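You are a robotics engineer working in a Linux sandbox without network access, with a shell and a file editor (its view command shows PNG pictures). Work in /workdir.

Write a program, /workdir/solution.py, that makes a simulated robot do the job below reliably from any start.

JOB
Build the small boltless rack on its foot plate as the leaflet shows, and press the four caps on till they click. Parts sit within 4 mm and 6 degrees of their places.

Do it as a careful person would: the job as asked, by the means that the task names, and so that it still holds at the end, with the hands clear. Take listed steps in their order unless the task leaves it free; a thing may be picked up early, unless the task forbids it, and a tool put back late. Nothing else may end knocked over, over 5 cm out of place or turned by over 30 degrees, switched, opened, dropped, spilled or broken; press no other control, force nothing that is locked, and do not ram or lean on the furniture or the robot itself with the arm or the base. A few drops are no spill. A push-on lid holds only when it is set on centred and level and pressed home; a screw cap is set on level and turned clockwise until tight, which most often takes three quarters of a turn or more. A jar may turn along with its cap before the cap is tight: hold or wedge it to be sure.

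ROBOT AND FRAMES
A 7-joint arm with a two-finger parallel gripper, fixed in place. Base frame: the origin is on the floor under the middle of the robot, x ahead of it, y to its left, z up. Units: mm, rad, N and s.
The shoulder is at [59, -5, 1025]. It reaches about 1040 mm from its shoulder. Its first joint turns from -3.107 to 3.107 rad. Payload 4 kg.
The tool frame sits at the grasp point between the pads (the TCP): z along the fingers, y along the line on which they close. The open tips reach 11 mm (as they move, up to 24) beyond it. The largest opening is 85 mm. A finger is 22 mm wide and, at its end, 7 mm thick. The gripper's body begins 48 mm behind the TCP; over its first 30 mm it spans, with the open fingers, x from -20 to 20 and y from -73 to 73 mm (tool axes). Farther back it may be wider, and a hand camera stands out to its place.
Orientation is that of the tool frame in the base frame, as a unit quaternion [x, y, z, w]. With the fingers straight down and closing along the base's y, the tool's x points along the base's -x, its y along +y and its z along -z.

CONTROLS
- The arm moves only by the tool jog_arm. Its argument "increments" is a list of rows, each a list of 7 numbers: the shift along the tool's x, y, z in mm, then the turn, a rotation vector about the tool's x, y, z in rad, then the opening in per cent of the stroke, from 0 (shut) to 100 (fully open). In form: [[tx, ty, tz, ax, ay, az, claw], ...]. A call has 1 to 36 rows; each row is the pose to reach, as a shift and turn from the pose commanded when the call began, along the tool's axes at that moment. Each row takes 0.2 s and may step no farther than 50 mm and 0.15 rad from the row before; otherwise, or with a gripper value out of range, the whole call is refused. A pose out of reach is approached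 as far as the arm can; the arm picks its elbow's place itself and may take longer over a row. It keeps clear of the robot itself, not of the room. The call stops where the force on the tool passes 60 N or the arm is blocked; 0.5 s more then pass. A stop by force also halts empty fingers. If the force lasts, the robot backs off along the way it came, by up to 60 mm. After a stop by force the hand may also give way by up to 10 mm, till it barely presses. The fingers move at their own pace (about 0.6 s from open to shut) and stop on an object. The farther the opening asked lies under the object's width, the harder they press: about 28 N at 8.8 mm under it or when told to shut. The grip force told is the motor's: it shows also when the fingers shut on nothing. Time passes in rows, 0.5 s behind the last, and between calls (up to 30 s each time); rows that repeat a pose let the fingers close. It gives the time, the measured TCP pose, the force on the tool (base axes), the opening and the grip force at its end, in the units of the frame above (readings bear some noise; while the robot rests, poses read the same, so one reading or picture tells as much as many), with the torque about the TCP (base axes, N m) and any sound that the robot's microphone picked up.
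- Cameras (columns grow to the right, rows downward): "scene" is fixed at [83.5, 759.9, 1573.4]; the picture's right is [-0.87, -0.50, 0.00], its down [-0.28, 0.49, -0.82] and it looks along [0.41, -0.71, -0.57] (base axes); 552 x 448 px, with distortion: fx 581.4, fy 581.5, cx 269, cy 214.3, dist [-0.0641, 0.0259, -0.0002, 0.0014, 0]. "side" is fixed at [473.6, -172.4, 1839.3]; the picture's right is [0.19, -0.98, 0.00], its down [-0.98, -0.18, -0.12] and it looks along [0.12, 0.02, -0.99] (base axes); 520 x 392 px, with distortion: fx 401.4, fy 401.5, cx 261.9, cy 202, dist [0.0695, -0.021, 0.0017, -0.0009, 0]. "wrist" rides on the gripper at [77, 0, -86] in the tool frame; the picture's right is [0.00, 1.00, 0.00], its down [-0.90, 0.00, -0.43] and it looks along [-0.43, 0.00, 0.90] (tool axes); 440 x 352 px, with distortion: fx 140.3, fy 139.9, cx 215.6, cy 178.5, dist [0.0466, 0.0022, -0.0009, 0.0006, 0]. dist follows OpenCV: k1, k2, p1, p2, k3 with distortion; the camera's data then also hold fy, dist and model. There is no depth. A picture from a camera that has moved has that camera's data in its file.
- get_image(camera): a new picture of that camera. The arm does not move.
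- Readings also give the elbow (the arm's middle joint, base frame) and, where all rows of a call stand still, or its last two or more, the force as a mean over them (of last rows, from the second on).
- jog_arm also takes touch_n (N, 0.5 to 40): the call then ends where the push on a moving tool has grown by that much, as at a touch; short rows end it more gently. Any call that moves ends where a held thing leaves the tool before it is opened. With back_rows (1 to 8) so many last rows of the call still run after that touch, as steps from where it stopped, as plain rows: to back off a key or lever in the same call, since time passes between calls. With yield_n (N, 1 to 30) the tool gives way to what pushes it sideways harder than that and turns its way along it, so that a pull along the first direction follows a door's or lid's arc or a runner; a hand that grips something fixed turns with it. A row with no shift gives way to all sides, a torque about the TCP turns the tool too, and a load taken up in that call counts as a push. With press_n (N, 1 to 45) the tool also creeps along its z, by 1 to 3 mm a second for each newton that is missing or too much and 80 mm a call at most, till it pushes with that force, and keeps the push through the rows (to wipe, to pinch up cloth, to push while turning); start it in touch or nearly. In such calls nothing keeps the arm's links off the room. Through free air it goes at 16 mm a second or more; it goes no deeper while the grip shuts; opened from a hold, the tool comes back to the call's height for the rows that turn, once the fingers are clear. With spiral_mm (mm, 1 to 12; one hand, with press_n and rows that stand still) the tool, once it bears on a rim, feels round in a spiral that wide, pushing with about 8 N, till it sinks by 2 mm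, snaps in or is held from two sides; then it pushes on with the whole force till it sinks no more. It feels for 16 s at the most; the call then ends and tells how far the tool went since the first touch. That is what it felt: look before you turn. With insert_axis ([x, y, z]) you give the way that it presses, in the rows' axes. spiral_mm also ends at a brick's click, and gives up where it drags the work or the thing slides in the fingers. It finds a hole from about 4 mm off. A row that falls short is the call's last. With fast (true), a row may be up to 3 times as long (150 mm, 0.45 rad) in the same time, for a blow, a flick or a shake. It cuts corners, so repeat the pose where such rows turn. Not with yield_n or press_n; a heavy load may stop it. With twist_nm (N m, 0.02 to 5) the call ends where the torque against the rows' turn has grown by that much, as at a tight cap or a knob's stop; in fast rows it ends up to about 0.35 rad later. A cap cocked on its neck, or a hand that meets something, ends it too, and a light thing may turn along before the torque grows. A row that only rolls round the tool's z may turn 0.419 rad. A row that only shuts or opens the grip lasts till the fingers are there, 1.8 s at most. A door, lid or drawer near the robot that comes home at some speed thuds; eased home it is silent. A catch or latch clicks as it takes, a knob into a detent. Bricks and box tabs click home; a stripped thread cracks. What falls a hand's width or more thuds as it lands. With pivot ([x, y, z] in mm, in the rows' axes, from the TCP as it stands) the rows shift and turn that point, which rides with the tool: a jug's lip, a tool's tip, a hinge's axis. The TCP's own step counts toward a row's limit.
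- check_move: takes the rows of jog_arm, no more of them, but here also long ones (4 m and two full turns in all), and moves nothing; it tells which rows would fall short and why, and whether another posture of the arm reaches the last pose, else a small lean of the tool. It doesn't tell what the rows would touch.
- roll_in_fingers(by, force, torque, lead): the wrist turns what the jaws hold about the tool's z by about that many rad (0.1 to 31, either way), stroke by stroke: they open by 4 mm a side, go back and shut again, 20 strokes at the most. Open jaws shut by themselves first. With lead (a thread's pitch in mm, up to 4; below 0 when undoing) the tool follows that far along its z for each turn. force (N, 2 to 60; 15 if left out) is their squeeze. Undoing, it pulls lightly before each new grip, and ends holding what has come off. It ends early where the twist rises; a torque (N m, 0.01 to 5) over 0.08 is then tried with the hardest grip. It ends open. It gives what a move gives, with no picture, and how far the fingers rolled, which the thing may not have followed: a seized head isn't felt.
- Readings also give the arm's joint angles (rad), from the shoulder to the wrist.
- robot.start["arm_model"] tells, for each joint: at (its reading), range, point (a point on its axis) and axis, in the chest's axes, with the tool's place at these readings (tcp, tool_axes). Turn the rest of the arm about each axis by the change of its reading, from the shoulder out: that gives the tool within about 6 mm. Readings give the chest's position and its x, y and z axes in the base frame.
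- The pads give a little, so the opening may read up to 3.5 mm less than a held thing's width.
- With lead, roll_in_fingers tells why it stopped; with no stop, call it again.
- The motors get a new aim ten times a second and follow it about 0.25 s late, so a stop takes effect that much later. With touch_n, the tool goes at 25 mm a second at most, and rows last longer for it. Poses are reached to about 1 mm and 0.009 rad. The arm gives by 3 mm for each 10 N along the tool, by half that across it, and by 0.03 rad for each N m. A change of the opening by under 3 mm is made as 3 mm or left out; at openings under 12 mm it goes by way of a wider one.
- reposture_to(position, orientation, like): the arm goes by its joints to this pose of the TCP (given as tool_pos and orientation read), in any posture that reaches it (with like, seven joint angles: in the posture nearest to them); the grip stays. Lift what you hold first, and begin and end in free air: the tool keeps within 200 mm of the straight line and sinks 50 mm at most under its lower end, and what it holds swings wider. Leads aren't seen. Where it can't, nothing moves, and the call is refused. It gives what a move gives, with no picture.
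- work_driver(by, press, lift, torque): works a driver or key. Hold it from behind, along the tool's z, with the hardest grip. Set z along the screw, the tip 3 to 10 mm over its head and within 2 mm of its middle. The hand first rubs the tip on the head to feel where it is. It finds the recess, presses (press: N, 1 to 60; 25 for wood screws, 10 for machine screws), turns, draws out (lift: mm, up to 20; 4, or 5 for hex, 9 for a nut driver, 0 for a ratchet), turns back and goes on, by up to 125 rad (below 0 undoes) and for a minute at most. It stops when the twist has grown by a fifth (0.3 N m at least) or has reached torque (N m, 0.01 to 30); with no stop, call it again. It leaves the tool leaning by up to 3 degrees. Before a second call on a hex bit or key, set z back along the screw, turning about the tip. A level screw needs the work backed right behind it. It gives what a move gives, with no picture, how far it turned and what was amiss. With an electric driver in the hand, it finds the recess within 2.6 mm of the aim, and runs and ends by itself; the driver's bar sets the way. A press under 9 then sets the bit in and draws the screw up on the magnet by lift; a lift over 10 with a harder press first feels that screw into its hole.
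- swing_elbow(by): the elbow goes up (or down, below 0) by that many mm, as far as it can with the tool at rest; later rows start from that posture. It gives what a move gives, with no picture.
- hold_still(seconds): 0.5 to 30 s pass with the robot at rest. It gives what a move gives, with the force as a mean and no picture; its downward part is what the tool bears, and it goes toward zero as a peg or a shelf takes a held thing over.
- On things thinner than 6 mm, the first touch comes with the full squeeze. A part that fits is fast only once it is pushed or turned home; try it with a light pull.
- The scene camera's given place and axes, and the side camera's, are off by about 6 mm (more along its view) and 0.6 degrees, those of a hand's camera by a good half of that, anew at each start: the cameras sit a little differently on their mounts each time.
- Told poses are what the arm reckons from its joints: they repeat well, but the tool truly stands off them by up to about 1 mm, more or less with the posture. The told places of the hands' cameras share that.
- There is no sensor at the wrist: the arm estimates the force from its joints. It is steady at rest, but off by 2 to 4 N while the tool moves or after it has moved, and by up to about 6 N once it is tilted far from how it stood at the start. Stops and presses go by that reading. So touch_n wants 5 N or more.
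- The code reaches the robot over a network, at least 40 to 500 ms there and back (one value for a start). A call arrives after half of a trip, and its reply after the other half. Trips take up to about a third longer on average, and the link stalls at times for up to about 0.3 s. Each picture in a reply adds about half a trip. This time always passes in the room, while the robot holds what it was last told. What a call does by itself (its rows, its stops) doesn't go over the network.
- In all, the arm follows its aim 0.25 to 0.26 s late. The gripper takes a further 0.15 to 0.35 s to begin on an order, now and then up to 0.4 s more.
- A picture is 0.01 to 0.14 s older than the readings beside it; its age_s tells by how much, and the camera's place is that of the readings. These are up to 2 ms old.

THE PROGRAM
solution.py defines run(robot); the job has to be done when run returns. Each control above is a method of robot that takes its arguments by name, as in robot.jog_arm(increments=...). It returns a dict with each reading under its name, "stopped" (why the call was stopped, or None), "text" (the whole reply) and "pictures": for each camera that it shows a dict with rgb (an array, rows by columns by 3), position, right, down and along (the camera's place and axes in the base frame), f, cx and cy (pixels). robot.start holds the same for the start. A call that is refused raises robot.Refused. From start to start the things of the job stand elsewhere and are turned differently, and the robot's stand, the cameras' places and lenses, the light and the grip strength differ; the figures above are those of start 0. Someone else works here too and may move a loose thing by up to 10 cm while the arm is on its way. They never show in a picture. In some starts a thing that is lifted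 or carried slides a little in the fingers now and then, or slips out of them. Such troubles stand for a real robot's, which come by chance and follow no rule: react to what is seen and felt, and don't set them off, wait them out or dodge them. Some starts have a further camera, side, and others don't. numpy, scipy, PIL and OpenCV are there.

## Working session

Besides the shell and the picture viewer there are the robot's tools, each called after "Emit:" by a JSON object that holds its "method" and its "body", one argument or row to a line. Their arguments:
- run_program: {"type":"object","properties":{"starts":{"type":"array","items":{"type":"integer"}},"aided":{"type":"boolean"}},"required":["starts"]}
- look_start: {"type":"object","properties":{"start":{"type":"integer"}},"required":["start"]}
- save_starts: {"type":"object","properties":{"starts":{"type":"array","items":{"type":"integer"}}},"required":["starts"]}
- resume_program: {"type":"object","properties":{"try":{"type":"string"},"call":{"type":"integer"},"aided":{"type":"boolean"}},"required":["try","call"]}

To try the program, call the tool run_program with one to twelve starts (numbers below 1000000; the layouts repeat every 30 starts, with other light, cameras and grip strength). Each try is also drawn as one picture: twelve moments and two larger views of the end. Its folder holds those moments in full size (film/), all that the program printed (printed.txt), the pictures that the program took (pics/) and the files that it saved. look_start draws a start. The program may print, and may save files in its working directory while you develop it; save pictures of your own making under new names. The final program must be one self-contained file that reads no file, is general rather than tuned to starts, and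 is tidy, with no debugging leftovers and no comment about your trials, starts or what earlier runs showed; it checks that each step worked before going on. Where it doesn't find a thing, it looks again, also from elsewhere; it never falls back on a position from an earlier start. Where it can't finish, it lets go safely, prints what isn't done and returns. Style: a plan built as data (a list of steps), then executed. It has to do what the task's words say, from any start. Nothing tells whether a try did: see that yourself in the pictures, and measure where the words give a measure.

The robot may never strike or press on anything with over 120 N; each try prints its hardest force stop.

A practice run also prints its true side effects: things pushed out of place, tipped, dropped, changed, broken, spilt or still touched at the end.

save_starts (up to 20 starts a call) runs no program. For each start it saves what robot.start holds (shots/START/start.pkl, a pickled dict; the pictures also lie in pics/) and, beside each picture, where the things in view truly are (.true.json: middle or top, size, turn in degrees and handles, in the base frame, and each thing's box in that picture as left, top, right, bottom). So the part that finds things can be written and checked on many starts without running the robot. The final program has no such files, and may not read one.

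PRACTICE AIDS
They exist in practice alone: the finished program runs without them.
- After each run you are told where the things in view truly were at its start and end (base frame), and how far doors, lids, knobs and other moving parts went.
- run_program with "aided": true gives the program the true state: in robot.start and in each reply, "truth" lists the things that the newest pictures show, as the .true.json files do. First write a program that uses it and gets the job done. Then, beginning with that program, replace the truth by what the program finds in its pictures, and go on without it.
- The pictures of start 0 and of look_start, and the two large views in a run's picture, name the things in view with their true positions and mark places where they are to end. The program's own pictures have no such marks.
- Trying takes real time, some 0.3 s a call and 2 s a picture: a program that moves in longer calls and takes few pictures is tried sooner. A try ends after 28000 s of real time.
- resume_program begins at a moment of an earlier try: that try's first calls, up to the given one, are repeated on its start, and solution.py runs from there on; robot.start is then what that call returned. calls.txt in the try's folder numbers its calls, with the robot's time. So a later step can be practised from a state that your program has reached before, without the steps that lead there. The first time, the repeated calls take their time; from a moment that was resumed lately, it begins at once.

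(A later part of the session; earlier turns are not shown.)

View /workdir/v1.png

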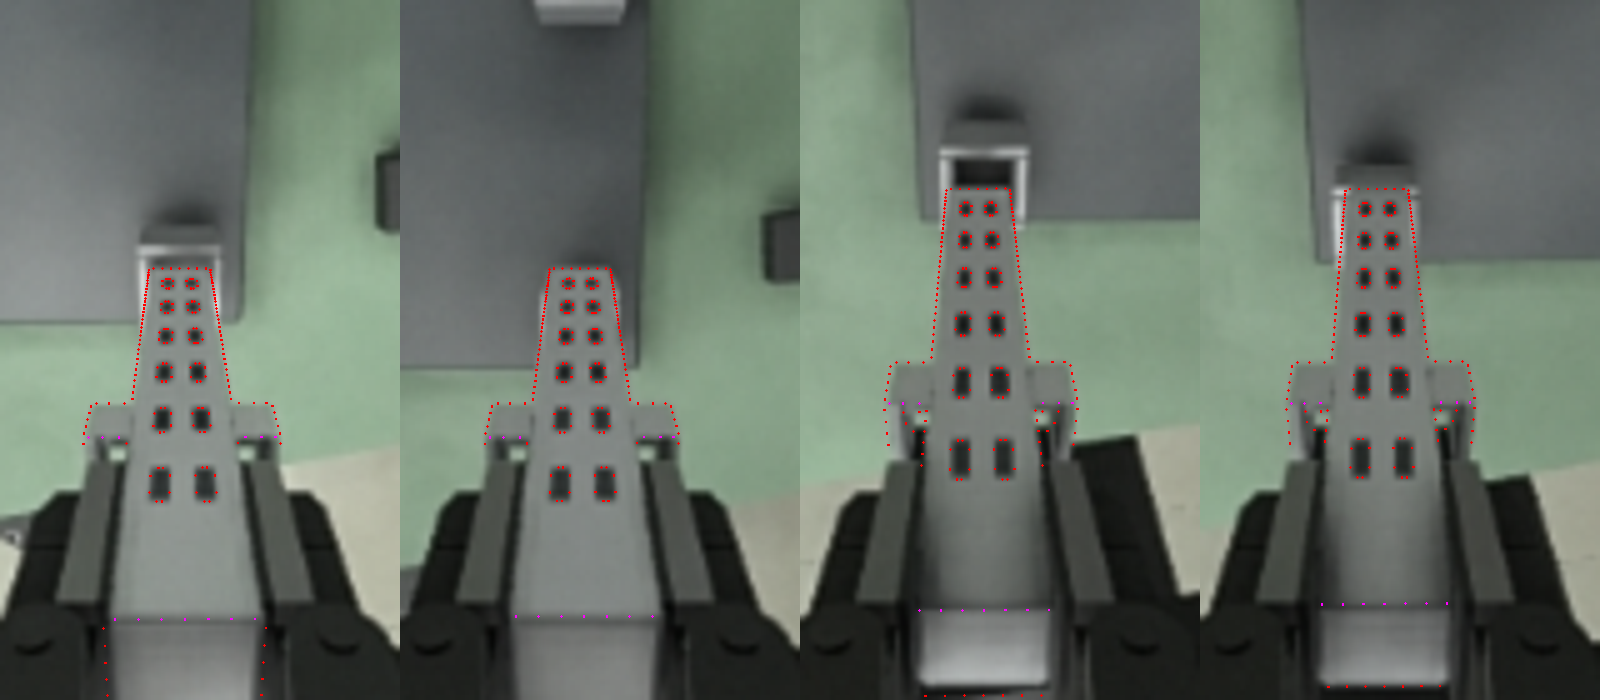

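Emit:
{"method": "run_program", "body": {
  "starts": [0,1,3,4,6,8,9,11],
  "aided": true
}}

```text
start 0: the program ran to its end; ended at 745 s after 381 calls; force stops 0; side effects: none; picture: runs/010_start0/film.png
truly, at the start (base frame, mm): rack foot plate middle [672.0, -153.0, 761.0], turned -97.0 degrees; rack post middle [841.0, -146.0, 820.0], turned -162.0 degrees; rack post middle [662.0, 55.0, 820.0], turned -134.0 degrees; rack post middle [575.0, 115.0, 837.0], turned 174.0 degrees; rack post middle [592.0, 185.0, 820.0], turned -102.0 degrees; rack beam middle [625.0, -441.0, 752.0], turned -108.0 degrees; rack beam middle [554.0, -451.0, 752.0], turned 92.0 degrees; rack deck middle [760.0, -479.0, 758.0], turned -92.0 degrees; post cap middle [568.0, 48.0, 748.0], turned 141.0 degrees; post cap middle [581.0, 116.0, 748.0], turned 49.0 degrees; post cap middle [507.0, -72.0, 748.0], turned -21.0 degrees; post cap middle [930.0, 100.0, 748.0], turned 76.0 degrees
truly, at the end (base frame, mm): rack foot plate middle [672.0, -153.0, 761.0], turned -97.0 degrees; rack post middle [627.0, -27.0, 832.0], turned 83.0 degrees; rack post middle [746.0, -41.0, 832.0], turned -97.0 degrees; rack post middle [598.0, -264.0, 832.0], turned 83.0 degrees; rack post middle [717.0, -279.0, 832.0], turned -97.0 degrees; rack beam middle [613.0, -146.0, 863.0], turned 83.0 degrees; rack beam middle [732.0, -160.0, 863.0], turned 83.0 degrees; rack deck middle [672.0, -153.0, 885.0], turned -97.0 degrees; post cap middle [568.0, 48.0, 748.0], turned 141.0 degrees; post cap middle [746.0, -41.0, 909.0], turned 83.0 degrees; post cap middle [717.0, -279.0, 908.0], turned 83.0 degrees; post cap middle [930.0, 100.0, 748.0], turned 76.0 degrees
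solution.py:974: RuntimeWarning: invalid value encountered in sqrt
  cost = self.strain(raised(Ts, 15)) + self.strain(raised(Ts, -15)) + 2 * (1 + Ts[:, 2, 2]) ** 0.5
press cap 2 home: the cap cannot be reached
hook in beam 2: no beam can be reached
hook in beam 2: no beam can be reached
hook in beam 1: no loose beam was found
hook in beam 1: no loose beam was found
hook in beam 1: no loose beam was found
hook in beam 1: no loose beam was found
hook in beam 1: no loose beam was found
Not done: hook in beam 1, hook in beam 2, press cap 2 home, set cap 3 on, press cap 3 home, set cap 4 on, press cap 4 home

start 1: the program ran to its end; ended at 649 s after 299 calls; force stops 0; side effects: none; picture: runs/010_start1/film.png
truly, at the start (base frame, mm): rack foot plate middle [602.0, -265.0, 761.0], turned 179.0 degrees; rack post middle [730.0, 128.0, 820.0], turned 88.0 degrees; rack post middle [452.0, -92.0, 820.0], turned -86.0 degrees; rack post middle [509.0, 202.0, 820.0], turned 48.0 degrees; rack post middle [716.0, -144.0, 820.0], turned -93.0 degrees; rack beam middle [513.0, -653.0, 752.0], turned -71.0 degrees; rack beam middle [401.0, -443.0, 752.0], turned 97.0 degrees; rack deck middle [689.0, -536.0, 758.0], turned 60.0 degrees; post cap middle [645.0, -82.0, 748.0], turned -146.0 degrees; post cap middle [519.0, 0.0, 748.0], turned -165.0 degrees; post cap middle [529.0, 109.0, 748.0], turned -94.0 degrees; post cap middle [556.0, 52.0, 748.0], turned -165.0 degrees; post holder middle [673.0, 30.0, 760.0], turned -90.0 degrees
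truly, at the end (base frame, mm): rack foot plate middle [602.0, -265.0, 761.0], turned 179.0 degrees; rack post middle [483.0, -204.0, 832.0], turned -1.0 degrees; rack post middle [722.0, -326.0, 832.0], turned 1.0 degrees; rack post middle [722.0, -206.0, 832.0], turned 180.0 degrees; rack post middle [482.0, -324.0, 832.0], turned 180.0 degrees; rack beam middle [602.0, -205.0, 863.0], turned -1.0 degrees; rack beam middle [601.0, -325.0, 863.0], turned 179.0 degrees; rack deck middle [603.0, -265.0, 885.0], turned -1.0 degrees; post cap middle [645.0, -82.0, 748.0], turned -146.0 degrees; post cap middle [519.0, 0.0, 748.0], turned -165.0 degrees; post cap middle [722.0, -326.0, 909.0], turned -179.0 degrees; post cap middle [556.0, 52.0, 748.0], turned -165.0 degrees
solution.py:974: RuntimeWarning: invalid value encountered in sqrt
  cost = self.strain(raised(Ts, 15)) + self.strain(raised(Ts, -15)) + 2 * (1 + Ts[:, 2, 2]) ** 0.5
press cap 1 home: the cap cannot be reached
hook in beam 1: no loose beam was found
hook in beam 1: no loose beam was found
hook in beam 1: no loose beam was found
hook in beam 1: no loose beam was found
hook in beam 1: no loose beam was found
Not done: hook in beam 1, hook in beam 2, press cap 1 home, set cap 2 on, press cap 2 home, set cap 3 on, press cap 3 home, set cap 4 on, press cap 4 home

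start 3: the program ran to its end; ended at 646 s after 310 calls; force stops 0; side effects: none; picture: runs/010_start3/film.png
truly, at the start (base frame, mm): rack foot plate middle [575.0, -122.0, 761.0], turned -102.0 degrees; rack post middle [613.0, 159.0, 836.0], turned 163.0 degrees; rack post middle [724.0, -156.0, 820.0], turned 151.0 degrees; rack post middle [731.0, -32.0, 820.0], turned 49.0 degrees; rack post middle [455.0, 99.0, 820.0], turned -102.0 degrees; rack beam middle [565.0, -468.0, 752.0], turned 87.0 degrees; rack beam middle [485.0, -489.0, 752.0], turned -85.0 degrees; rack deck middle [729.0, -399.0, 758.0], turned -13.0 degrees; post cap middle [775.0, 121.0, 748.0], turned -62.0 degrees; post cap middle [509.0, 229.0, 748.0], turned -103.0 degrees; post cap middle [431.0, 253.0, 748.0], turned 162.0 degrees; post cap middle [500.0, -319.0, 748.0], turned -4.0 degrees; post holder middle [621.0, 156.0, 760.0], turned -90.0 degrees
truly, at the end (base frame, mm): rack foot plate middle [575.0, -122.0, 761.0], turned -102.0 degrees; rack post middle [659.0, -17.0, 832.0], turned 78.0 degrees; rack post middle [542.0, 7.0, 832.0], turned -102.0 degrees; rack post middle [491.0, -227.0, 832.0], turned 78.0 degrees; rack post middle [609.0, -252.0, 832.0], turned -102.0 degrees; rack beam middle [517.0, -110.0, 863.0], turned 78.0 degrees; rack beam middle [634.0, -134.0, 863.0], turned -102.0 degrees; rack deck middle [574.0, -122.0, 885.0], turned 78.0 degrees; post cap middle [775.0, 121.0, 748.0], turned -62.0 degrees; post cap middle [609.0, -251.0, 908.0], turned -102.0 degrees; post cap middle [431.0, 253.0, 748.0], turned 162.0 degrees; post cap middle [500.0, -319.0, 748.0], turned -4.0 degrees; post holder middle [621.0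, 156.0, 760.0], turned -90.0 degrees
set cap 2 on: there is no free path
hook in beam 1: no loose beam was found
hook in beam 1: no loose beam was found
hook in beam 1: no loose beam was found
hook in beam 1: no loose beam was found
hook in beam 1: no loose beam was found
Not done: hook in beam 1, hook in beam 2, set cap 2 on, press cap 2 home, set cap 3 on, press cap 3 home, set cap 4 on, press cap 4 home

start 4: the program ran to its end; ended at 692 s after 319 calls; force stops 0; side effects: none; picture: runs/010_start4/film.png
truly, at the start (base frame, mm): rack foot plate middle [550.0, -132.0, 761.0], turned -96.0 degrees; rack post middle [572.0, 298.0, 820.0], turned -82.0 degrees; rack post middle [720.0, -212.0, 820.0], turned 118.0 degrees; rack post middle [418.0, 27.0, 820.0], turned 116.0 degrees; rack post middle [465.0, 277.0, 820.0], turned 158.0 degrees; rack beam middle [532.0, -511.0, 752.0], turned -98.0 degrees; rack beam middle [412.0, -339.0, 752.0], turned -90.0 degrees; rack deck middle [754.0, -554.0, 758.0], turned 117.0 degrees; post cap middle [807.0, 222.0, 748.0], turned 53.0 degrees; post cap middle [724.0, 271.0, 748.0], turned -41.0 degrees; post cap middle [558.0, 169.0, 748.0], turned -70.0 degrees; post cap middle [484.0, 86.0, 748.0], turned 180.0 degrees; post holder middle [673.0, 130.0, 760.0], turned -90.0 degrees
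truly, at the end (base frame, mm): rack foot plate middle [550.0, -132.0, 761.0], turned -96.0 degrees; rack post middle [597.0, -258.0, 832.0], turned -96.0 degrees; rack post middle [503.0, -6.0, 832.0], turned -96.0 degrees; rack post middle [478.0, -245.0, 832.0], turned 84.0 degrees; rack post middle [623.0, -19.0, 832.0], turned 84.0 degrees; rack beam middle [491.0, -126.0, 863.0], turned -96.0 degrees; rack beam middle [610.0, -138.0, 863.0], turned -96.0 degrees; rack deck middle [550.0, -133.0, 885.0], turned -97.0 degrees; post cap middle [807.0, 222.0, 748.0], turned 53.0 degrees; post cap middle [622.0, -19.0, 909.0], turned -96.0 degrees; post cap middle [597.0, -258.0, 908.0], turned -97.0 degrees; post cap middle [484.0, 86.0, 748.0], turned 180.0 degrees; post holder middle [673.0, 130.0, 760.0], turned -90.0 degrees
solution.py:974: RuntimeWarning: invalid value encountered in sqrt
  cost = self.strain(raised(Ts, 15)) + self.strain(raised(Ts, -15)) + 2 * (1 + Ts[:, 2, 2]) ** 0.5
press cap 2 home: the cap cannot be reached
hook in beam 1: no loose beam was found
hook in beam 1: no loose beam was found
hook in beam 1: no loose beam was found
hook in beam 1: no loose beam was found
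hook in beam 1: no loose beam was found
Not done: hook in beam 1, press cap 2 home, set cap 3 on, press cap 3 home, set cap 4 on, press cap 4 home

start 6: the program ran to its end; ended at 585 s after 292 calls; force stops 0; side effects: none; picture: runs/010_start6/film.png
truly, at the start (base frame, mm): rack foot plate middle [683.0, -100.0, 761.0], turned -90.0 degrees; rack post middle [674.0, 76.0, 820.0], turned -27.0 degrees; rack post middle [567.0, -93.0, 820.0], turned 71.0 degrees; rack post middle [700.0, 300.0, 820.0], turned -96.0 degrees; rack post middle [660.0, 158.0, 820.0], turned 153.0 degrees; rack beam middle [616.0, -442.0, 752.0], turned -89.0 degrees; rack beam middle [580.0, -429.0, 752.0], turned 87.0 degrees; rack deck middle [770.0, -425.0, 758.0], turned -131.0 degrees; post cap middle [575.0, 203.0, 748.0], turned -175.0 degrees; post cap middle [584.0, 145.0, 748.0], turned 18.0 degrees; post cap middle [525.0, -15.0, 748.0], turned -142.0 degrees; post cap middle [821.0, -180.0, 748.0], turned 136.0 degrees
truly, at the end (base frame, mm): rack foot plate middle [683.0, -100.0, 761.0], turned -90.0 degrees; rack post middle [623.0, 20.0, 832.0], turned -90.0 degrees; rack post middle [743.0, -220.0, 832.0], turned 90.0 degrees; rack post middle [743.0, 20.0, 832.0], turned -90.0 degrees; rack post middle [623.0, -220.0, 832.0], turned 90.0 degrees; rack beam middle [743.0, -100.0, 863.0], turned -90.0 degrees; rack beam middle [623.0, -100.0, 863.0], turned 90.0 degrees; rack deck middle [684.0, -101.0, 885.0], turned -90.0 degrees; post cap middle [744.0, -220.0, 909.0], turned 91.0 degrees; post cap middle [584.0, 145.0, 748.0], turned 18.0 degrees; post cap middle [525.0, -15.0, 748.0], turned -142.0 degrees; post cap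 middle [821.0, -180.0, 748.0], turned 136.0 degrees; post holder middle [773.0, 180.0, 760.0], turned -90.0 degrees
solution.py:974: RuntimeWarning: invalid value encountered in sqrt
  cost = self.strain(raised(Ts, 15)) + self.strain(raised(Ts, -15)) + 2 * (1 + Ts[:, 2, 2]) ** 0.5
press cap 1 home: the cap cannot be reached
hook in beam 2: no loose beam was found
hook in beam 2: no loose beam was found
hook in beam 2: no loose beam was found
hook in beam 2: no loose beam was found
hook in beam 2: no loose beam was found
Not done: hook in beam 2, press cap 1 home, set cap 2 on, press cap 2 home, set cap 3 on, press cap 3 home, set cap 4 on, press cap 4 home

start 8: the program ran to its end; ended at 810 s after 314 calls; force stops 0; side effects: none; picture: runs/010_start8/film.png
truly, at the start (base frame, mm): rack foot plate middle [604.0, -120.0, 761.0], turned 178.0 degrees; rack post middle [713.0, 141.0, 820.0], turned -26.0 degrees; rack post middle [700.0, 52.0, 820.0], turned -47.0 degrees; rack post middle [562.0, 219.0, 820.0], turned -92.0 degrees; rack post middle [629.0, 324.0, 820.0], turned -146.0 degrees; rack beam middle [566.0, -345.0, 752.0], turned -75.0 degrees; rack beam middle [498.0, -350.0, 752.0], turned -95.0 degrees; rack deck middle [753.0, -418.0, 758.0], turned -92.0 degrees; post cap middle [505.0, 118.0, 748.0], turned -96.0 degrees; post cap middle [532.0, 33.0, 748.0], turned -35.0 degrees; post cap middle [524.0, 311.0, 748.0], turned -163.0 degrees; post cap middle [501.0, 224.0, 748.0], turned -65.0 degrees
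truly, at the end (base frame, mm): rack foot plate middle [604.0, -120.0, 761.0], turned 178.0 degrees; rack post middle [487.0, -55.0, 832.0], turned -2.0 degrees; rack post middle [727.0, -65.0, 832.0], turned 177.0 degrees; rack post middle [722.0, -185.0, 832.0], turned -3.0 degrees; rack post middle [482.0, -175.0, 832.0], turned 178.0 degrees; rack beam middle [602.0, -180.0, 863.0], turned -3.0 degrees; rack beam middle [607.0, -60.0, 863.0], turned -2.0 degrees; rack deck middle [604.0, -120.0, 885.0], turned 178.0 degrees; post cap middle [505.0, 118.0, 748.0], turned -96.0 degrees; post cap middle [532.0, 33.0, 748.0], turned -35.0 degrees; post cap middle [722.0, -185.0, 909.0], turned 87.0 degrees; post cap middle [501.0, 224.0, 748.0], turned -65.0 degrees; post holder middle [701.0, 264.0, 760.0], turned -98.0 degrees
solution.py:974: RuntimeWarning: invalid value encountered in sqrt
  cost = self.strain(raised(Ts, 15)) + self.strain(raised(Ts, -15)) + 2 * (1 + Ts[:, 2, 2]) ** 0.5
press cap 1 home: the cap cannot be reached
hook in beam 2: no loose beam was found
hook in beam 1: no beam can be reached
hook in beam 1: no beam can be reached
hook in beam 1: no loose beam was found
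hook in beam 1: no loose beam was found
hook in beam 1: no loose beam was found
Not done: hook in beam 1, hook in beam 2, press cap 1 home, set cap 2 on, press cap 2 home, set cap 3 on, press cap 3 home, set cap 4 on, press cap 4 home

start 9: the program ran to its end; ended at 645 s after 296 calls; force stops 0; side effects: none; picture: runs/010_start9/film.png
truly, at the start (base frame, mm): rack foot plate middle [732.0, -188.0, 761.0], turned 97.0 degrees; rack post middle [806.0, 37.0, 820.0], turned -41.0 degrees; rack post middle [606.0, 306.0, 820.0], turned -31.0 degrees; rack post middle [521.0, -102.0, 820.0], turned 91.0 degrees; rack post middle [622.0, 218.0, 820.0], turned 151.0 degrees; rack beam middle [622.0, -510.0, 752.0], turned -94.0 degrees; rack beam middle [513.0, -389.0, 752.0], turned 105.0 degrees; rack deck middle [731.0, -518.0, 758.0], turned 89.0 degrees; post cap middle [693.0, 10.0, 748.0], turned 89.0 degrees; post cap middle [503.0, -3.0, 748.0], turned 146.0 degrees; post cap middle [491.0, -174.0, 748.0], turned -58.0 degrees; post cap middle [587.0, -268.0, 748.0], turned 169.0 degrees; post holder middle [723.0, 130.0, 760.0], turned -90.0 degrees
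truly, at the end (base frame, mm): rack foot plate middle [732.0, -188.0, 761.0], turned 97.0 degrees; rack post middle [807.0, -299.0, 832.0], turned -83.0 degrees; rack post middle [776.0, -61.0, 832.0], turned -83.0 degrees; rack post middle [656.0, -76.0, 832.0], turned 98.0 degrees; rack post middle [688.0, -314.0, 832.0], turned 97.0 degrees; rack beam middle [791.0, -181.0, 863.0], turned -83.0 degrees; rack beam middle [672.0, -195.0, 863.0], turned 97.0 degrees; rack deck middle [732.0, -188.0, 885.0], turned 97.0 degrees; post cap middle [806.0, -299.0, 909.0], turned -173.0 degrees; post cap middle [503.0, -3.0, 748.0], turned 146.0 degrees; post cap middle [491.0, -174.0, 748.0], turned -58.0 degrees; post cap middle [587.0, -268.0, 748.0], turned 169.0 degrees; post holder middle [723.0, 130.0, 760.0], turned -90.0 degrees
solution.py:974: RuntimeWarning: invalid value encountered in sqrt
  cost = self.strain(raised(Ts, 15)) + self.strain(raised(Ts, -15)) + 2 * (1 + Ts[:, 2, 2]) ** 0.5
press cap 1 home: the cap cannot be reached
hook in beam 2: no loose beam was found
hook in beam 2: no loose beam was found
hook in beam 2: no loose beam was found
hook in beam 2: no loose beam was found
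hook in beam 2: no loose beam was found
Not done: hook in beam 2, press cap 1 home, set cap 2 on, press cap 2 home, set cap 3 on, press cap 3 home, set cap 4 on, press cap 4 home

start 11: the program ran to its end; ended at 728 s after 336 calls; force stops 0; side effects: none; picture: runs/010_start11/film.png
truly, at the start (base frame, mm): rack foot plate middle [700.0, -184.0, 761.0], turned 83.0 degrees; rack post middle [793.0, 107.0, 836.0], turned -77.0 degrees; rack post middle [520.0, -37.0, 820.0], turned 99.0 degrees; rack post middle [626.0, -5.0, 756.0], turned -123.0 degrees; rack post middle [571.0, 156.0, 820.0], turned 142.0 degrees; rack beam middle [474.0, -558.0, 752.0], turned -86.0 degrees; rack beam middle [513.0, -510.0, 752.0], turned -92.0 degrees; rack deck middle [670.0, -522.0, 758.0], turned 20.0 degrees; post cap middle [486.0, -133.0, 748.0], turned 113.0 degrees; post cap middle [553.0, 33.0, 748.0], turned -173.0 degrees; post cap middle [857.0, 127.0, 748.0], turned 132.0 degrees; post cap middle [544.0, -157.0, 748.0], turned 24.0 degrees; post holder middle [740.0, 113.0, 760.0], turned -108.0 degrees
truly, at the end (base frame, mm): rack foot plate middle [700.0, -184.0, 761.0], turned 83.0 degrees; rack post middle [745.0, -311.0, 832.0], turned -97.0 degrees; rack post middle [626.0, -296.0, 832.0], turned 83.0 degrees; rack post middle [655.0, -58.0, 832.0], turned 83.0 degrees; rack post middle [774.0, -72.0, 832.0], turned 83.0 degrees; rack beam middle [759.0, -191.0, 863.0], turned -97.0 degrees; rack beam middle [641.0, -177.0, 863.0], turned -97.0 degrees; rack deck middle [700.0, -185.0, 885.0], turned 83.0 degrees; post cap middle [486.0, -133.0, 748.0], turned 113.0 degrees; post cap middle [746.0, -311.0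, 909.0], turned -97.0 degrees; post cap middle [857.0, 127.0, 748.0], turned 132.0 degrees; post cap middle [544.0, -157.0, 748.0], turned 24.0 degrees
lay the deck on: the part fell out of the fingers
solution.py:974: RuntimeWarning: invalid value encountered in sqrt
  cost = self.strain(raised(Ts, 15)) + self.strain(raised(Ts, -15)) + 2 * (1 + Ts[:, 2, 2]) ** 0.5
press cap 1 home: the cap cannot be reached
hook in beam 2: no loose beam was found
hook in beam 2: no loose beam was found
hook in beam 2: no loose beam was found
hook in beam 2: no loose beam was found
hook in beam 2: no loose beam was found
Not done: hook in beam 2, press cap 1 home, set cap 2 on, press cap 2 home, set cap 3 on, press cap 3 home, set cap 4 on, press cap 4 home
```

```bash
cd /workdir && cat > lg.sh <<'EOF'
#!/bin/bash
# lg.sh run start : log without jogs and pictures
grep -v "^ *[0-9.]* *\.[0-9]* jog" /workdir/runs/$1_start$2/log.txt | grep -v PIC | cut -c1-${3:-200}
EOF
chmod +x lg.sh; cat runs/010_start*/log.txt | grep " held " | sed 's/  */ /g; s/, /,/g; s/\.0\b//g' | cut -d' ' -f4-| sort -s -k1,1 | cut -c1-150
```

```text
beam pre T[0.5,-1.9,0.1] t0/0 y-0 fit [0.6,-0.3,-0] [0.1,0.1,0.3] [ 0.99 1. 81. ] post T[-0.1,-1.6,0.1] t0/0 y-0
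beam pre T[-0.2,-1,-0.4] t1/0 y0 fit [0.7,0,-0] [0.3,0.1,0.3] [ 0.71 0.88 99.36] post T[-0.9,-1,-0.4] t1/0 y-0
beam pre T[-0.6,0.3,-0.3] t0/0 y-0 fit [-0.4,0,-0] [0,0.2,0.1] [ 1. 0.99 84. ] post T[-0.2,0.3,-0.3] t0/0 y-0
beam pre T[-3.3,0.3,3.6] t0/0 y-0 fit [-0.1,0.3,0] [-0.1,0,0] [ 1. 1. 81.] post T[-3.2,-0.1,3.6] t0/0 y-0
beam pre T[-3.1,0.5,3.4] t1/0 y-0 fit [-0.1,-0.1,-0] [0,0,-0.1] [ 1. 1. 82.] post T[-2.9,0.6,3.4] t1/0 y-0
beam pre T[0.2,0.3,-0.3] t9/9 y0 fit [0.7,0.4,0.1] [0.2,0.1,0.2] [ 0.98 1. 79. ] post T[-0.5,-0,-0.4] t9/9 y-0
beam pre T[-0.6,-0.3,-0.1] t9/9 y0 fit [-0,0,-0] [0.2,-0,-0.3] [ 0.9 1. 80. ] post T[-0.5,-0.3,-0.1] t9/9 y0
beam pre T[0.6,-0,-0.3] t1/1 y-0 fit [0.6,0,-0] [0.2,0.1,0.5] [ 0.89 1. 79. ] post T[-0.1,-0,-0.3] t1/1 y-1
beam pre T[0.6,1,0.2] t0/0 y0 fit [-0.5,-0,0] [-0.1,-0.1,-0.1] [ 0.99 0.99 86. ] post T[1,1,0.2] t0/0 y0
beam pre T[0.9,0.6,0.5] t0/0 y-0 fit [-0.1,-0.1,0] [0,-0,0] [ 0.99 0.99 85. ] post T[1,0.7,0.5] t0/0 y-0
beam pre T[0.6,0.5,0.4] t0/0 y0 fit [-0.1,-0.3,0] [-0.2,0,-0] [ 0.97 0.99 85. ] post T[0.7,0.8,0.4] t0/0 y0
beam pre T[0.3,1.5,-0.5] t0/0 y1 fit [-0.1,0,-0] [0.1,-0,0] [ 1. 0.99 87. ] post T[0.4,1.5,-0.5] t0/0 y1
beam pre T[0.5,-0.1,-0.3] t0/0 y0 fit [-0.3,-0.3,-0] [0.1,-0.1,-0] [ 0.97 0.97 92.99] post T[0.9,0.2,-0.3] t0/0 y0
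beam pre T[0.5,-0.4,0.2] t0/0 y-0 fit [-0.2,0.2,0] [-0,-0,-0] [ 0.99 1. 82. ] post T[0.7,-0.6,0.2] t0/0 y-0
beam pre T[0.5,1.6,-0.7] t0/0 y0 fit [0.3,0.1,-0] [0.1,0.1,0.1] [ 0.98 1. 78. ] post T[0.2,1.5,-0.6] t0/0 y-0
beam pre T[-0.5,0.4,-0.3] t1/0 y0 fit [0.2,-0,0] [0.1,0,-0.1] [ 0.98 0.98 83. ] post T[-0.7,0.5,-0.3] t1/0 y0
beam pre T[-0.1,-0.5,0.5] t0/0 y-0 fit [-0.1,0,0] [-0,0,0] [ 0.93 0.79 82. ] post T[-0,-0.5,0.5] t0/0 y-0
beam pre T[0.5,-1,0.5] t0/0 y-0 fit [-0,0.1,0] [-0,-0,0.1] [ 0.96 0.94 80. ] post T[0.5,-1,0.5] t0/0 y-1
beam pre T[1.2,-0,-0.8] t1/0 y-0 fit [-0,0.2,0.1] [0.1,-0,-0.1] [ 1. 0.97 42.53] post T[1.2,-0.2,-0.9] t1/0 y-0
beam pre T[0.5,-0.9,-0.9] t0/0 y0 fit [-0.6,-0.4,0] [0,-0.1,-0.3] [ 0.96 0.95 85. ] post T[1.1,-0.5,-0.9] t0/0 y0
cap pre T[1.4,-0.3,0.2] t0/0 y0 fit [0.9,0.2,-1.8] [-0.1,-0.9,0] [ 0.97 0.98 34.86] post T[0.6,-0.6,2] t0/1 y0
cap pre T[0.7,-0.6,2.8] t1/0 y-0 fit [-0.2,-0.1,0] [-0,-0,-0] [ 0.95 0.98 34.83] post T[0.9,-0.5,2.8] t1/0 y0
cap pre T[0.1,-0.2,0.6] t0/0 y-0 fit [0.2,-0,-0] [0,-0,0] [ 1. 0.98 32.16] post T[-0.1,-0.2,0.6] t0/0 y-0
cap pre T[0.9,-0.1,0.4] t0/0 y-0 fit [0.6,0,-1.2] [-0,1.6,0] [ 0.77 0.98 29.66] post T[0,-0.1,1.5] t0/2 y-0
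cap pre T[-0.1,0.7,0.5] t2/0 y-0 fit [0.2,-0,-0] [-0,0.1,-0] [ 0.7 0.98 29.69] post T[-0.2,0.7,0.5] t2/0 y-0
cap pre T[-0,-0.5,1.5] t0/0 y-0 fit [0.2,-0.1,-0] [-0,-0,-0] [ 0.97 0.97 29.51] post T[-0.3,-0.4,1.5] t0/0 y-0
cap pre T[-0.1,-0.2,1.5] t0/0 y-0 fit [-0.2,-0.1,0] [-0,0,-0] [ 0.85 1. 37.13] post T[0.1,-0.1,1.5] t0/0 y-0
cap pre T[0.8,-0.6,-0.2] t0/0 y-0 fit [-0,-0.1,0] [0,-0,-0] [ 0.83 1. 37.46] post T[0.8,-0.6,-0.2] t0/0 y-0
cap pre T[-0.1,-0.6,0.3] t1/0 y1 fit [-0.1,0.2,0] [-0,-0,0] [ 0.78 0.97 32.82] post T[0,-0.8,0.3] t1/0 y1
cap pre T[0.9,-0.3,0.5] t0/0 y-0 fit [0.7,-0,-0] [-0,-0,-0] [ 0.96 0.99 34.32] post T[0.3,-0.2,0.6] t0/0 y-0
cap pre T[0.4,-0.9,0.1] t0/0 y-0 fit [-0.5,0.1,0] [-0,0,0] [ 0.92 0.99 31.99] post T[0.9,-1,0.1] t0/0 y-0
cap pre T[-0.6,-1.8,0.8] t1/0 y-1 fit [-0.5,-0.1,0] [0,-0.1,-0] [ 0.89 0.99 26. ] post T[-0.1,-1.7,0.8] t1/0 y-1
deck pre T[1.5,1.9,-0.6] t1/0 y1 fit [1,0.6,-2.5] [0.2,-0.3,0.2] [ 0.68 0.96 164. ] post T[0.7,1.4,1.9] t1/0 y1
deck pre T[0.5,0.2,1.2] t1/0 y1 fit [0.2,-0.2,-0.2] [0.1,-0.1,0.1] [ 0.69 0.96 163. ] post T[0.4,0.5,1.4] t1/0 y1
deck pre T[1.8,0.9,7.6] t13/0 y0 fit [5.4,-0.7,6.3] [-1.6,-12.9,0.1] [ 0.7 0.97 152. ] post T[0.4,1.1,1.7] t13/13 y0
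deck pre T[0.7,0.5,1.5] t1/0 y-0 fit [-0.2,-0.3,0.2] [-0.1,-0.1,-0] [ 0.69 0.95 151. ] post T[0.8,0.8,1.4] t1/0 y-0
deck pre T[-0.1,0.7,-0] t0/0 y-0 fit [0.7,0.6,-0] [0.1,-0.2,0.2] [ 0.5 0.95 208. ] post T[-0.7,0.2,0] t0/0 y-0
deck pre T[-0.5,0,-0.1] t0/0 y0 fit [-0.6,0.2,-0.1] [0,0.4,0] [ 0.66 0.9 148.18] post T[-0,-0.1,-0.1] t0/1 y0
deck pre T[-0.3,-0.5,-1.7] t1/0 y-0 fit [-0.9,-0,-0.1] [-0,0.2,0.1] [ 0.58 0.93 107.71] post T[0.6,-0.5,-1.6] t1/0 y-0
deck pre T[-0.4,-0.3,-1.5] t3/0 y-0 fit [0.3,-0.2,-0] [-0,-0.1,-0.1] [ 0.56 0.92 107.63] post T[-0.6,-0.1,-1.5] t3/0 y-0
deck pre T[-1.2,-1.4,-1.3] t1/0 y0 fit [-0.9,-0.2,-0.8] [-0.5,-0.1,0.2] [ 0.56 0.94 159.23] post T[-0.3,-1.4,-0.5] t1/0 y0
deck pre T[-0.7,0.3,-0.6] t0/0 y-0 fit [-0.5,-0.1,-0.1] [-0.2,0.1,0.1] [ 0.69 0.93 198.27] post T[-0.3,0.3,-0.6] t0/0 y-0
deck pre T[-0.1,-2.1,-1.6] t0/0 y-1 fit [-0.3,-0.3,0] [0.1,0.2,0] [ 0.46 0.91 153.31] post T[0.1,-1.8,-1.6] t0/0 y-1
deck pre T[1.5,-2.1,0.7] t0/0 y-0 fit [0.3,0.3,0.1] [0.2,-0.1,-0] [ 0.6 0.91 179.56] post T[1.3,-2.4,0.7] t0/0 y-0
jog 20 [628.7,-481.1,965.9] F [-0.3,0.5,-0.5] w 0 q3 0.2 heard: thud | stopped in row 6: the held thing left the tool; the commanded pose is now the m
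post pre T[0.1,-0.3,0.2] t1/0 y1 fit [0.7,-0.2,-0] [-0,-0.2,-0] [ 0.46 0.74 104.08] post T[-0.3,-0.1,0.2] t1/0 y1
post pre T[0.1,-0.1,0.1] t0/0 y-0 fit [0.3,-0.1,-0] [-0,-0.1,0] [ 0.6 0.73 101.34] post T[-0,-0.1,0.1] t0/0 y-0
post pre T[0.8,-0.2,0.1] t1/0 y-0 fit [1.7,0.2,-0] [0.1,-0.5,0] [ 0.7 0.84 147.64] post T[-0.2,-0.3,0.1] t1/0 y-0
post pre T[1.3,1.7,0.7] t1/0 y1 fit [0.4,0.1,-0] [0,-0.1,-0.1] [ 0.87 0.98 114.41] post T[1,1.6,0.7] t1/0 y1
post pre T[-0.2,0.3,-0.5] t0/0 y1 fit [-0.3,-1,0] [-0.1,0,0] [ 0.78 0.84 208.27] post T[0,1.1,-0.6] t0/0 y1
post pre T[0.1,-0.2,0.5] t1/0 y-0 fit [-0,-1.1,0] [-0.1,-0,0] [ 0.91 0.92 181.3 ] post T[0.1,0.7,0.5] t1/1 y-0
post pre T[0.1,0.7,-3.7] t0/0 y0 fit [0.5,-0,-3] [0,-0.1,0] [ 0.46 0.86 131.54] post T[-0.3,0.7,-0.8] t0/0 y0
post pre T[-0.5,0.1,-1.2] t0/0 y-0 fit [0.2,-0.6,-0] [-0.1,-0.1,0] [ 0.42 0.84 131.99] post T[-0.6,0.6,-1.2] t0/0 y-0
post pre T[-0.8,0,0.1] t0/0 y-1 fit [0.4,-0.6,-0] [-0.1,-0.1,0] [ 0.64 0.83 102.31] post T[-1.1,0.6,0.2] t0/0 y-1
post pre T[-0,0.4,-2.6] t0/0 y-0 fit [0.2,-0.2,-0] [-0.1,-0,-0] [ 0.42 0.55 37.08] post T[-0.1,0.5,-2.6] t0/0 y-0
post pre T[-0.8,0.4,0.4] t0/0 y1 fit [-0.4,-0,0] [-0,0.1,-0] [ 0.58 0.72 87.85] post T[-0.5,0.4,0.4] t0/0 y1
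post pre T[-0.7,-0.2,-4.5] t0/0 y-0 fit [1.7,-0.2,-0] [-0.1,-0.5,0] [ 0.56 0.91 142.87] post T[-1.7,-0.1,-4.5] t0/1 y-0
post pre T[-0,-1.2,0] t0/0 y-1 fit [0,-0.4,0] [-0.1,0,0] [ 0.54 0.41 111.73] post T[-0,-1,0] t0/0 y-1
post pre T[1.2,0.2,-0] t0/0 y-0 fit [0.8,-0.1,-0] [-0,-0.1,0] [ 0.59 0.91 144.24] post T[0.5,0.2,-0] t0/0 y-0
post pre T[-0.4,-0.1,0.3] t0/0 y1 fit [-1,0.2,0] [0,0.2,0] [ 0.64 0.87 140.81] post T[0.3,-0.2,0.3] t0/0 y1
post pre T[-0.4,-0,0.1] t1/1 y0 fit [-0.3,0.3,0] [0.1,0,-0] [ 0.76 0.94 144.62] post T[-0.2,-0.2,0.1] t1/1 y0
post pre T[-0.7,-0.2,-0.2] t1/1 y-1 fit [-1.1,0.3,0] [0.1,0.2,0] [ 0.81 0.87 177.09] post T[0.1,-0.4,-0.2] t1/1 y-1
post pre T[0.8,-1.2,0.4] t0/0 y0 fit [0.2,0,0] [0,-0.1,0] [ 0.73 0.89 145. ] post T[0.8,-1.3,0.4] t0/0 y0
post pre T[0.3,-0.6,0.3] t1/0 y0 fit [-0.3,-0.1,0] [-0,0,-0] [ 0.72 0.89 143.37] post T[0.6,-0.5,0.3] t1/0 y0
post pre T[0.1,-0.5,0.8] t0/0 y-0 fit [-1,0.2,0] [0,0.2,0] [ 0.69 0.87 142.76] post T[0.9,-0.6,0.8] t0/0 y-0
post pre T[0.1,-0.9,-0.3] t0/0 y-0 fit [-0.3,0.4,0] [0.1,0.1,0] [ 0.78 0.93 146.55] post T[0.3,-1.1,-0.3] t0/0 y-0
post pre T[-0.1,-0.3,-0.3] t0/1 y0 fit [-1.1,0.5,0] [0.2,0.2,-0] [ 0.79 0.76 203.26] post T[0.8,-0.5,-0.4] t0/1 y0
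post pre T[-0.4,0.6,0.5] t1/0 y-0 fit [-0.4,0.1,0] [0,0,0] [ 0.64 0.77 94.8 ] post T[-0.1,0.6,0.5] t1/1 y-0
post pre T[0.9,-0.1,0.7] t0/0 y-0 fit [0.6,-0.4,-0] [-0.1,-0.2,-0] [ 0.65 0.77 100.51] post T[0.5,0.2,0.7] t0/0 y-0
post pre T[0.5,-0.1,0.2] t1/0 y0 fit [1,-0,-0] [-0,-0.3,0] [ 0.72 0.76 101.86] post T[-0.1,-0.1,0.2] t1/0 y0
post pre T[0.9,-0,-0.2] t1/0 y-0 fit [0.8,-0.4,-0] [-0.1,-0.2,-0] [ 0.77 0.91 144.4 ] post T[0.3,0.2,-0.2] t1/1 y-0
post pre T[0.4,0.7,-0.2] t0/0 y-0 fit [-0,0.3,-0] [0.1,0.1,0] [ 0.8 0.86 143.65] post T[0.3,0.5,-0.2] t0/0 y-0
post pre T[0.2,-0.1,0] t0/0 y-1 fit [-1.3,0.6,-0] [0.1,0.3,0] [ 0.82 0.94 182.07] post T[1,-0.6,0] t0/0 y-1
post pre T[0.3,-0.4,-0.8] t0/0 y-0 fit [-1,-0.1,0] [-0.1,0.2,-0.1] [ 0.76 0.81 144.93] post T[1,-0.5,-0.8] t0/0 y0
post pre T[0.4,-0.4,0.8] t1/1 y-0 fit [-0.5,0.1,0] [0,0.1,-0] [ 0.64 0.9 143.27] post T[0.7,-0.5,0.8] t1/0 y-0
post pre T[0.8,0.2,0.8] t0/0 y0 fit [-0.4,1,0] [0.1,0.1,-0] [ 0.83 0.87 173.29] post T[1.2,-0.5,0.8] t0/0 y0
post pre T[2.4,-1.7,1.6] t0/0 y-1 fit [1.4,-0.2,0] [-0,-0.3,0] [ 0.88 0.82 216.34] post T[1.5,-1.5,1.6] t0/0 y-1
post pre T[1,-1,-0.1] t0/0 y-1 fit [-0.2,0.1,0] [0,-0,0] [ 0.63 0.75 89.76] post T[1.2,-1.1,-0.1] t0/0 y-1
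post pre T[0.6,-1.9,0.5] t0/0 y-0 fit [0.3,-0.1,0] [-0,-0.1,-0] [ 0.7 0.72 95.05] post T[0.5,-1.9,0.5] t0/0 y-0
post pre T[1.2,-0.7,-0.4] t0/0 y-0 fit [-0.6,0.4,0] [0.1,0.2,0] [ 0.66 0.82 143.41] post T[1.4,-1,-0.4] t0/0 y-0
```

```bash
cd /workdir && for s in 0 1 3 4 6 8 9 11; do echo -n "$s: "; awk '/PUT/{p=$3} /held/{h=1} /TAKE/{h=0} /feel/&&h{gsub(/[\[\],]/,""); printf "%s%s:%s ",substr(p,1,1),substr($3,1,1),$7}' runs/010_start$s/log.txt; echo; done; grep -h "press_n" runs/010_start*/log.txt | cut -c1-330; ./lg.sh 010 3 | grep -B8 -A3 "no free path"
```

```text
0: pF:4.5 pF:5.0 pF:4.3 pF:3.7 bF:5.2 bT:5.8 dT:22.0 dF:3.2 cF:3.9 cT:10.2 cT:6.2 
1: pF:4.1 pF:4.5 pT:4.8 pT:3.9 bT:4.1 bF:1.2 dT:4.6 cF:4.0 
3: pT:3.9 pF:3.5 pT:4.2 pT:4.3 bT:4.1 bT:4.4 dT:9.7 dT:8.7 dT:5.2 cT:4.6 cT:10.2 
4: pF:3.6 pT:3.9 pT:4.1 pT:4.6 bT:4.7 bT:4.3 dT:4.4 cT:5.6 cT:9.7 cF:4.6 
6: pF:3.9 pF:3.5 pF:3.5 pT:4.0 bF:4.3 bF:4.5 dF:4.9 cF:4.7 
8: pT:4.1 pT:4.2 pT:4.0 pT:4.5 bT:4.4 bT:4.4 dT:5.1 cT:5.7 
9: pT:6.4 pF:3.3 pF:3.9 pT:3.9 bF:4.9 bT:5.8 dT:4.8 cT:6.6 
11: pT:7.2 pF:7.2 pF:4.5 pT:8.6 pF:8.6 pT:4.3 bT:11.0 bT:7.7 bF:5.6 bT:4.7 dT:4.8 cF:5.7 
 393.5    .179 jog 10 {'press_n': 34, 'insert_axis': [-0.30325817546978673, -0.0031552688585374383, 0.9529032077232011]} [723.9, -280.5, 940.8] F [-5.5, 2.3, 33.4] w 0.0 q3 0.1 mean force: [-3.88, 1.78, 24.34] | heard: snap
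 389.8    .176 jog 10 {'press_n': 34, 'insert_axis': [-0.010199568079515, 0.00020815445060234656, 0.9999479613873493]} [610.7, -252.8, 939.6] F [-3.7, 3.3, 34.0] w 0.0 q3 0.1 mean force: [-2.64, 2.83, 26.23] | heard: snap
 400.3    .170 jog 10 {'press_n': 34, 'insert_axis': [-0.0019500947574219983, 0.00043957053958282755, 0.9999980019520927]} [598.5, -257.8, 939.4] F [-3.8, 2.6, 33.4] w 0.0 q3 0.2 mean force: [-3.14, 2.26, 26.37] | heard: snap
 367.7   rack foot [0.4, 0.2] q0.63/71 ; post [-0.5, 0.5] q0.84/112
 372.1   feel True left [0.3, -0.4, 4.6] [0.2, 0.3, -0.0]
 379.5   rack foot [-0.1, 0.9] q0.63/109 ; post [0.1, 0.2] q0.73/99 ; post [-0.2, 1.1] q0.49/62 ; post [-0.2, 0.5] q0.72/66 ; post [0.2, 1.2] q0.50/21 ; beam [-0.1, 0.8] q0.00/20 ; beam [-0.0, 1.1] q0
 379.5   INSPECT cap mis 2.0 T[0.4, 0.5, 0.4] t0/0 y-0
 379.5 PRESS (-1, -1)
 387.2   feel True left [0.7, -0.0, 10.2] [-0.2, -0.5, -0.3]
 392.2 PUT cap (1, -1)
 392.2  TAKE [ 500. -319.  748.] contact [0.  0.  8.5] close 0 lean 0/0 roll 0.00 open 49.0 final
 395.0 TROUBLE there is no free path
 395.0 RECOVER None 48.8
 443.6 SURVEY cpu 5 cam [-1.18  1.12  5.44] [-0.17  0.2   0.11] foot[575,-122,760] leaf[970,-56,837] post[620,156,760] deck[574,-122,885] beam[517,-107,864]t5 post[541,7,832] post[609,-252,831] post[4
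 443.6 PUT beam (0, -1)
```

```bash
cd /workdir && grep -n -E "pre T\[(-3.3|1.8, 0.9|0.1, 0.7, -3|-0.0, 0.4, -2.6|-0.7, -0.2, -4)" runs/010_start*/log.txt | cut -c1-60; ./lg.sh 010 0 170 | awk '/PUT beam/{f=1} f' | grep -v rack | head -30; ./lg.sh 010 11 170 | grep -E "TAKE|held|TROUBLE|confirm" | head -32
```

```text
runs/010_start0/log.txt:213: 336.3   held deck pre T[1.8, 0.
runs/010_start1/log.txt:95: 187.9   held post pre T[0.1, 0.7
runs/010_start1/log.txt:175: 296.3   held beam pre T[-3.3, 0
runs/010_start11/log.txt:43:  98.9   held post pre T[-0.0, 0
runs/010_start11/log.txt:97: 164.2   held post pre T[-0.7, -
 224.2 PUT beam (0, -1)
 224.2  TAKE [ 554. -449.  752.] contact [ 0.  0. 12.] close 1 lean 11/11 roll 0.00 open 34.0 final
 231.9   confirm beam [-0.3, 0.1, -0.0] [0.0, 0.0, -0.1] [  1.   1. 134.] T[0.4, -1.7, -0.3] t0/0 y-0
 234.7   feel False left [0.7, 0.1, -0.2] [-0.1, -0.1, 0.1]
 243.8   held beam pre T[0.5, -1.9, 0.1] t0/0 y-0 fit [0.6, -0.3, -0.0] [0.1, 0.1, 0.3] [ 0.99  1.   81.  ] post T[-0.1, -1.6, 0.1] t0/0 y-0
 251.9   feel False left [0.6, 0.1, 5.2] [0.1, -0.3, -0.0]
 262.5   INSPECT beam mis 5.2 T[0.6, -2.9, -1.3] t0/3 y-0
 262.5 PUT beam (0, 1)
 262.5  TAKE [ 625. -440.  752.] contact [ 0.  0. 12.] close 1 lean 23/23 roll 0.00 open 34.0 final
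 273.5   confirm beam [-0.1, -1.8, -0.0] [-0.0, 0.0, -0.0] [  0.96   0.99 127.29] T[-0.3, 0.6, 0.1] t0/0 y-0
 276.9   feel False left [-0.3, 1.0, -0.3] [0.2, 0.2, -0.1]
 291.6   held beam pre T[-0.2, -1.0, -0.4] t1/0 y0 fit [0.7, 0.0, -0.0] [0.3, 0.1, 0.3] [ 0.71  0.88 99.36] post T[-0.9, -1.0, -0.4] t1/0 y-0
 298.4   feel True left [0.3, -0.2, 5.8] [0.6, -0.1, 0.2]
 308.9   INSPECT beam mis 0.4 T[0.6, -0.0, 0.7] t0/0 y-0
 308.9 PUT deck (0, 0)
 308.9  TAKE [ 759. -478.  758.] contact [85.3 20.  24. ] close 0 lean 22/22 roll 0.00 open 25.0 final
 317.2   confirm deck [0.1, -0.8, -0.2] [0.1, 0.0, 0.2] [  0.76   0.97 191.62] T[0.8, -0.4, 0.3] t0/0 y-0
 321.1   feel False left [0.3, 0.1, -1.2] [-0.2, -0.2, 0.1]
 329.9   held deck pre T[1.5, 1.9, -0.6] t1/0 y1 fit [1.0, 0.6, -2.5] [0.2, -0.3, 0.2] [  0.68   0.96 164.  ] post T[0.7, 1.4, 1.9] t1/0 y1
 331.1   held deck pre T[0.5, 0.2, 1.2] t1/0 y1 fit [0.2, -0.2, -0.2] [0.1, -0.1, 0.1] [  0.69   0.96 163.  ] post T[0.4, 0.5, 1.4] t1/0 y1
 335.6   feel True left [-0.9, 0.6, 22.0] [-0.1, -0.2, -0.2]
 336.3   held deck pre T[1.8, 0.9, 7.6] t13/0 y0 fit [5.4, -0.7, 6.3] [-1.6, -12.9, 0.1] [  0.7    0.97 152.  ] post T[0.4, 1.1, 1.7] t13/13 y0
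 337.9   held deck pre T[0.7, 0.5, 1.5] t1/0 y-0 fit [-0.2, -0.3, 0.2] [-0.1, -0.1, -0.0] [  0.69   0.95 151.  ] post T[0.8, 0.8, 1.4] t1/0 y-0
 341.2   feel False left [0.1, -0.1, 3.2] [-0.2, -0.3, 0.2]
 348.8   INSPECT deck mis 1.3 T[0.1, 0.1, 0.8] t0/0 y-0
 348.8 PUT cap (-1, -1)
 348.8  TAKE [507. -71. 749.] contact [0.  0.  8.5] close 1 lean 11/11 roll 0.00 open 49.0 final
 357.8   confirm cap [0.9, -0.2, -0.0] [0.0, 0.0, -0.5] [ 0.98  0.96 48.64] T[-1.2, -0.6, -0.6] t0/0 y0
 361.0   feel False left [0.0, 0.4, -0.2] [0.2, -0.0, -0.3]
 372.1   held cap pre T[1.4, -0.3, 0.2] t0/0 y0 fit [0.9, 0.2, -1.8] [-0.1, -0.9, 0.0] [ 0.97  0.98 34.86] post T[0.6, -0.6, 2.0] t0/1 y0
  56.2  TAKE [794. 107. 835.] contact [  0.   0. 148.] close 0 lean 23/22 roll 0.00 open 42.0 final
  87.0   confirm post [0.1, -0.0, 0.0] [0.0, -0.0, -0.9] [ 0.87  0.91 72.98] T[-0.9, 0.5, 0.6] t0/0 y0
  98.9   held post pre T[-0.0, 0.4, -2.6] t0/0 y-0 fit [0.2, -0.2, -0.0] [-0.1, -0.0, -0.0] [ 0.42  0.55 37.08] post T[-0.1, 0.5, -2.6] t0/0 y-0
 115.8  TAKE [571. 156. 820.] contact [  0.   0. 148.] close 0 lean 11/11 roll 0.00 open 42.0 final
 121.6   confirm post [-0.1, 0.6, -0.0] [-0.0, 0.0, -0.3] [  0.57   0.85 102.66] T[-0.4, -0.6, 0.0] t0/0 y1
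 133.2   held post pre T[-0.8, 0.4, 0.4] t0/0 y1 fit [-0.4, -0.0, 0.0] [-0.0, 0.1, -0.0] [ 0.58  0.72 87.85] post T[-0.5, 0.4, 0.4] t0/0 y1
 148.6  TAKE [520. -37. 820.] contact [  0.   0. 148.] close 0 lean 0/0 roll 0.00 open 42.0 final
 153.4   confirm post [0.2, -0.0, -0.0] [0.0, 0.0, 0.1] [  0.62   0.9  133.98] T[-0.7, -0.1, -0.0] t0/0 y1
 164.2   held post pre T[-0.7, -0.2, -4.5] t0/0 y-0 fit [1.7, -0.2, -0.0] [-0.1, -0.5, 0.0] [  0.56   0.91 142.87] post T[-1.7, -0.1, -4.5] t0/1 y-0
 182.1  TAKE [627.  -5. 755.] contact [  0.   0. 136.] close 1 lean 29/56 roll 0.00 open 42.0 final
 188.9   confirm post [-0.6, -0.1, 0.0] [0.0, 0.0, 0.0] [  1.     1.   133.04] T[-0.7, 0.1, 0.8] t85/85 y-15
 205.1   held post pre T[-0.0, -1.2, 0.0] t0/0 y-1 fit [0.0, -0.4, 0.0] [-0.1, 0.0, 0.0] [  0.54   0.41 111.73] post T[-0.0, -1.0, 0.0] t0/0 y-1
 224.2  TAKE [ 475. -558.  752.] contact [ 0.  0. 12.] close 1 lean 11/14 roll 0.00 open 34.0 final
 235.3   confirm beam [0.1, 0.3, 0.0] [0.0, 0.0, 0.1] [  1.   1. 130.] T[-1.0, 0.1, 0.0] t0/0 y-0
 249.4   held beam pre T[0.2, 0.3, -0.3] t9/9 y0 fit [0.7, 0.4, 0.1] [0.2, 0.1, 0.2] [ 0.98  1.   79.  ] post T[-0.5, -0.0, -0.4] t9/9 y-0
 258.1   held beam pre T[-0.6, -0.3, -0.1] t9/9 y0 fit [-0.0, 0.0, -0.0] [0.2, -0.0, -0.3] [ 0.9  1.  80. ] post T[-0.5, -0.3, -0.1] t9/9 y0
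 273.4  TAKE [ 514. -510.  752.] contact [ 0.  0. 12.] close 1 lean 0/0 roll 0.00 open 34.0 final
 280.1   confirm beam [0.9, 0.3, 0.0] [-0.0, 0.0, 0.3] [  1.     1.   139.45] T[-0.5, -0.3, 0.1] t0/0 y-0
 292.5   held beam pre T[0.6, -0.0, -0.3] t1/1 y-0 fit [0.6, 0.0, -0.0] [0.2, 0.1, 0.5] [ 0.89  1.   79.  ] post T[-0.1, -0.0, -0.3] t1/1 y-1
 312.5  TAKE [ 670. -521.  758.] contact [ 0.  0. 24.] close 0 lean 23/22 roll 0.00 open 25.0 final
 322.6   confirm deck [0.3, -0.6, -0.1] [0.0, 0.0, -0.1] [  0.87   0.97 173.61] T[-0.6, 0.0, 0.3] t0/0 y-0
 332.5 TROUBLE the part fell out of the fingers
 387.1  TAKE [ 646. -502.  758.] contact [ 0.  0. 24.] close 0 lean 23/22 roll 0.00 open 25.0 final
 401.7   confirm deck [0.3, -0.7, -0.1] [-0.0, 0.0, 0.0] [  0.86   0.97 171.53] T[-1.1, -0.4, 0.1] t0/0 y0
 414.6   held deck pre T[-0.5, 0.0, -0.1] t0/0 y0 fit [-0.6, 0.2, -0.1] [0.0, 0.4, 0.0] [  0.66   0.9  148.18] post T[-0.0, -0.1, -0.1] t0/1 y0
 430.2  TAKE [554.  33. 748.] contact [0.  0.  8.5] close 1 lean 22/22 roll 0.00 open 49.0 final
 440.3   confirm cap [0.5, 0.3, 0.0] [-0.0, -0.0, -0.5] [ 1.    1.   45.97] T[-1.1, 0.0, -0.3] t0/0 y-0
 456.8   held cap pre T[-0.0, -0.5, 1.5] t0/0 y-0 fit [0.2, -0.1, -0.0] [-0.0, -0.0, -0.0] [ 0.97  0.97 29.51] post T[-0.3, -0.4, 1.5] t0/0 y-0
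 469.0 TROUBLE the cap cannot be reached
 519.2 TROUBLE no loose beam was found
 569.2 TROUBLE no loose beam was found
 618.6 TROUBLE no loose beam was found
```

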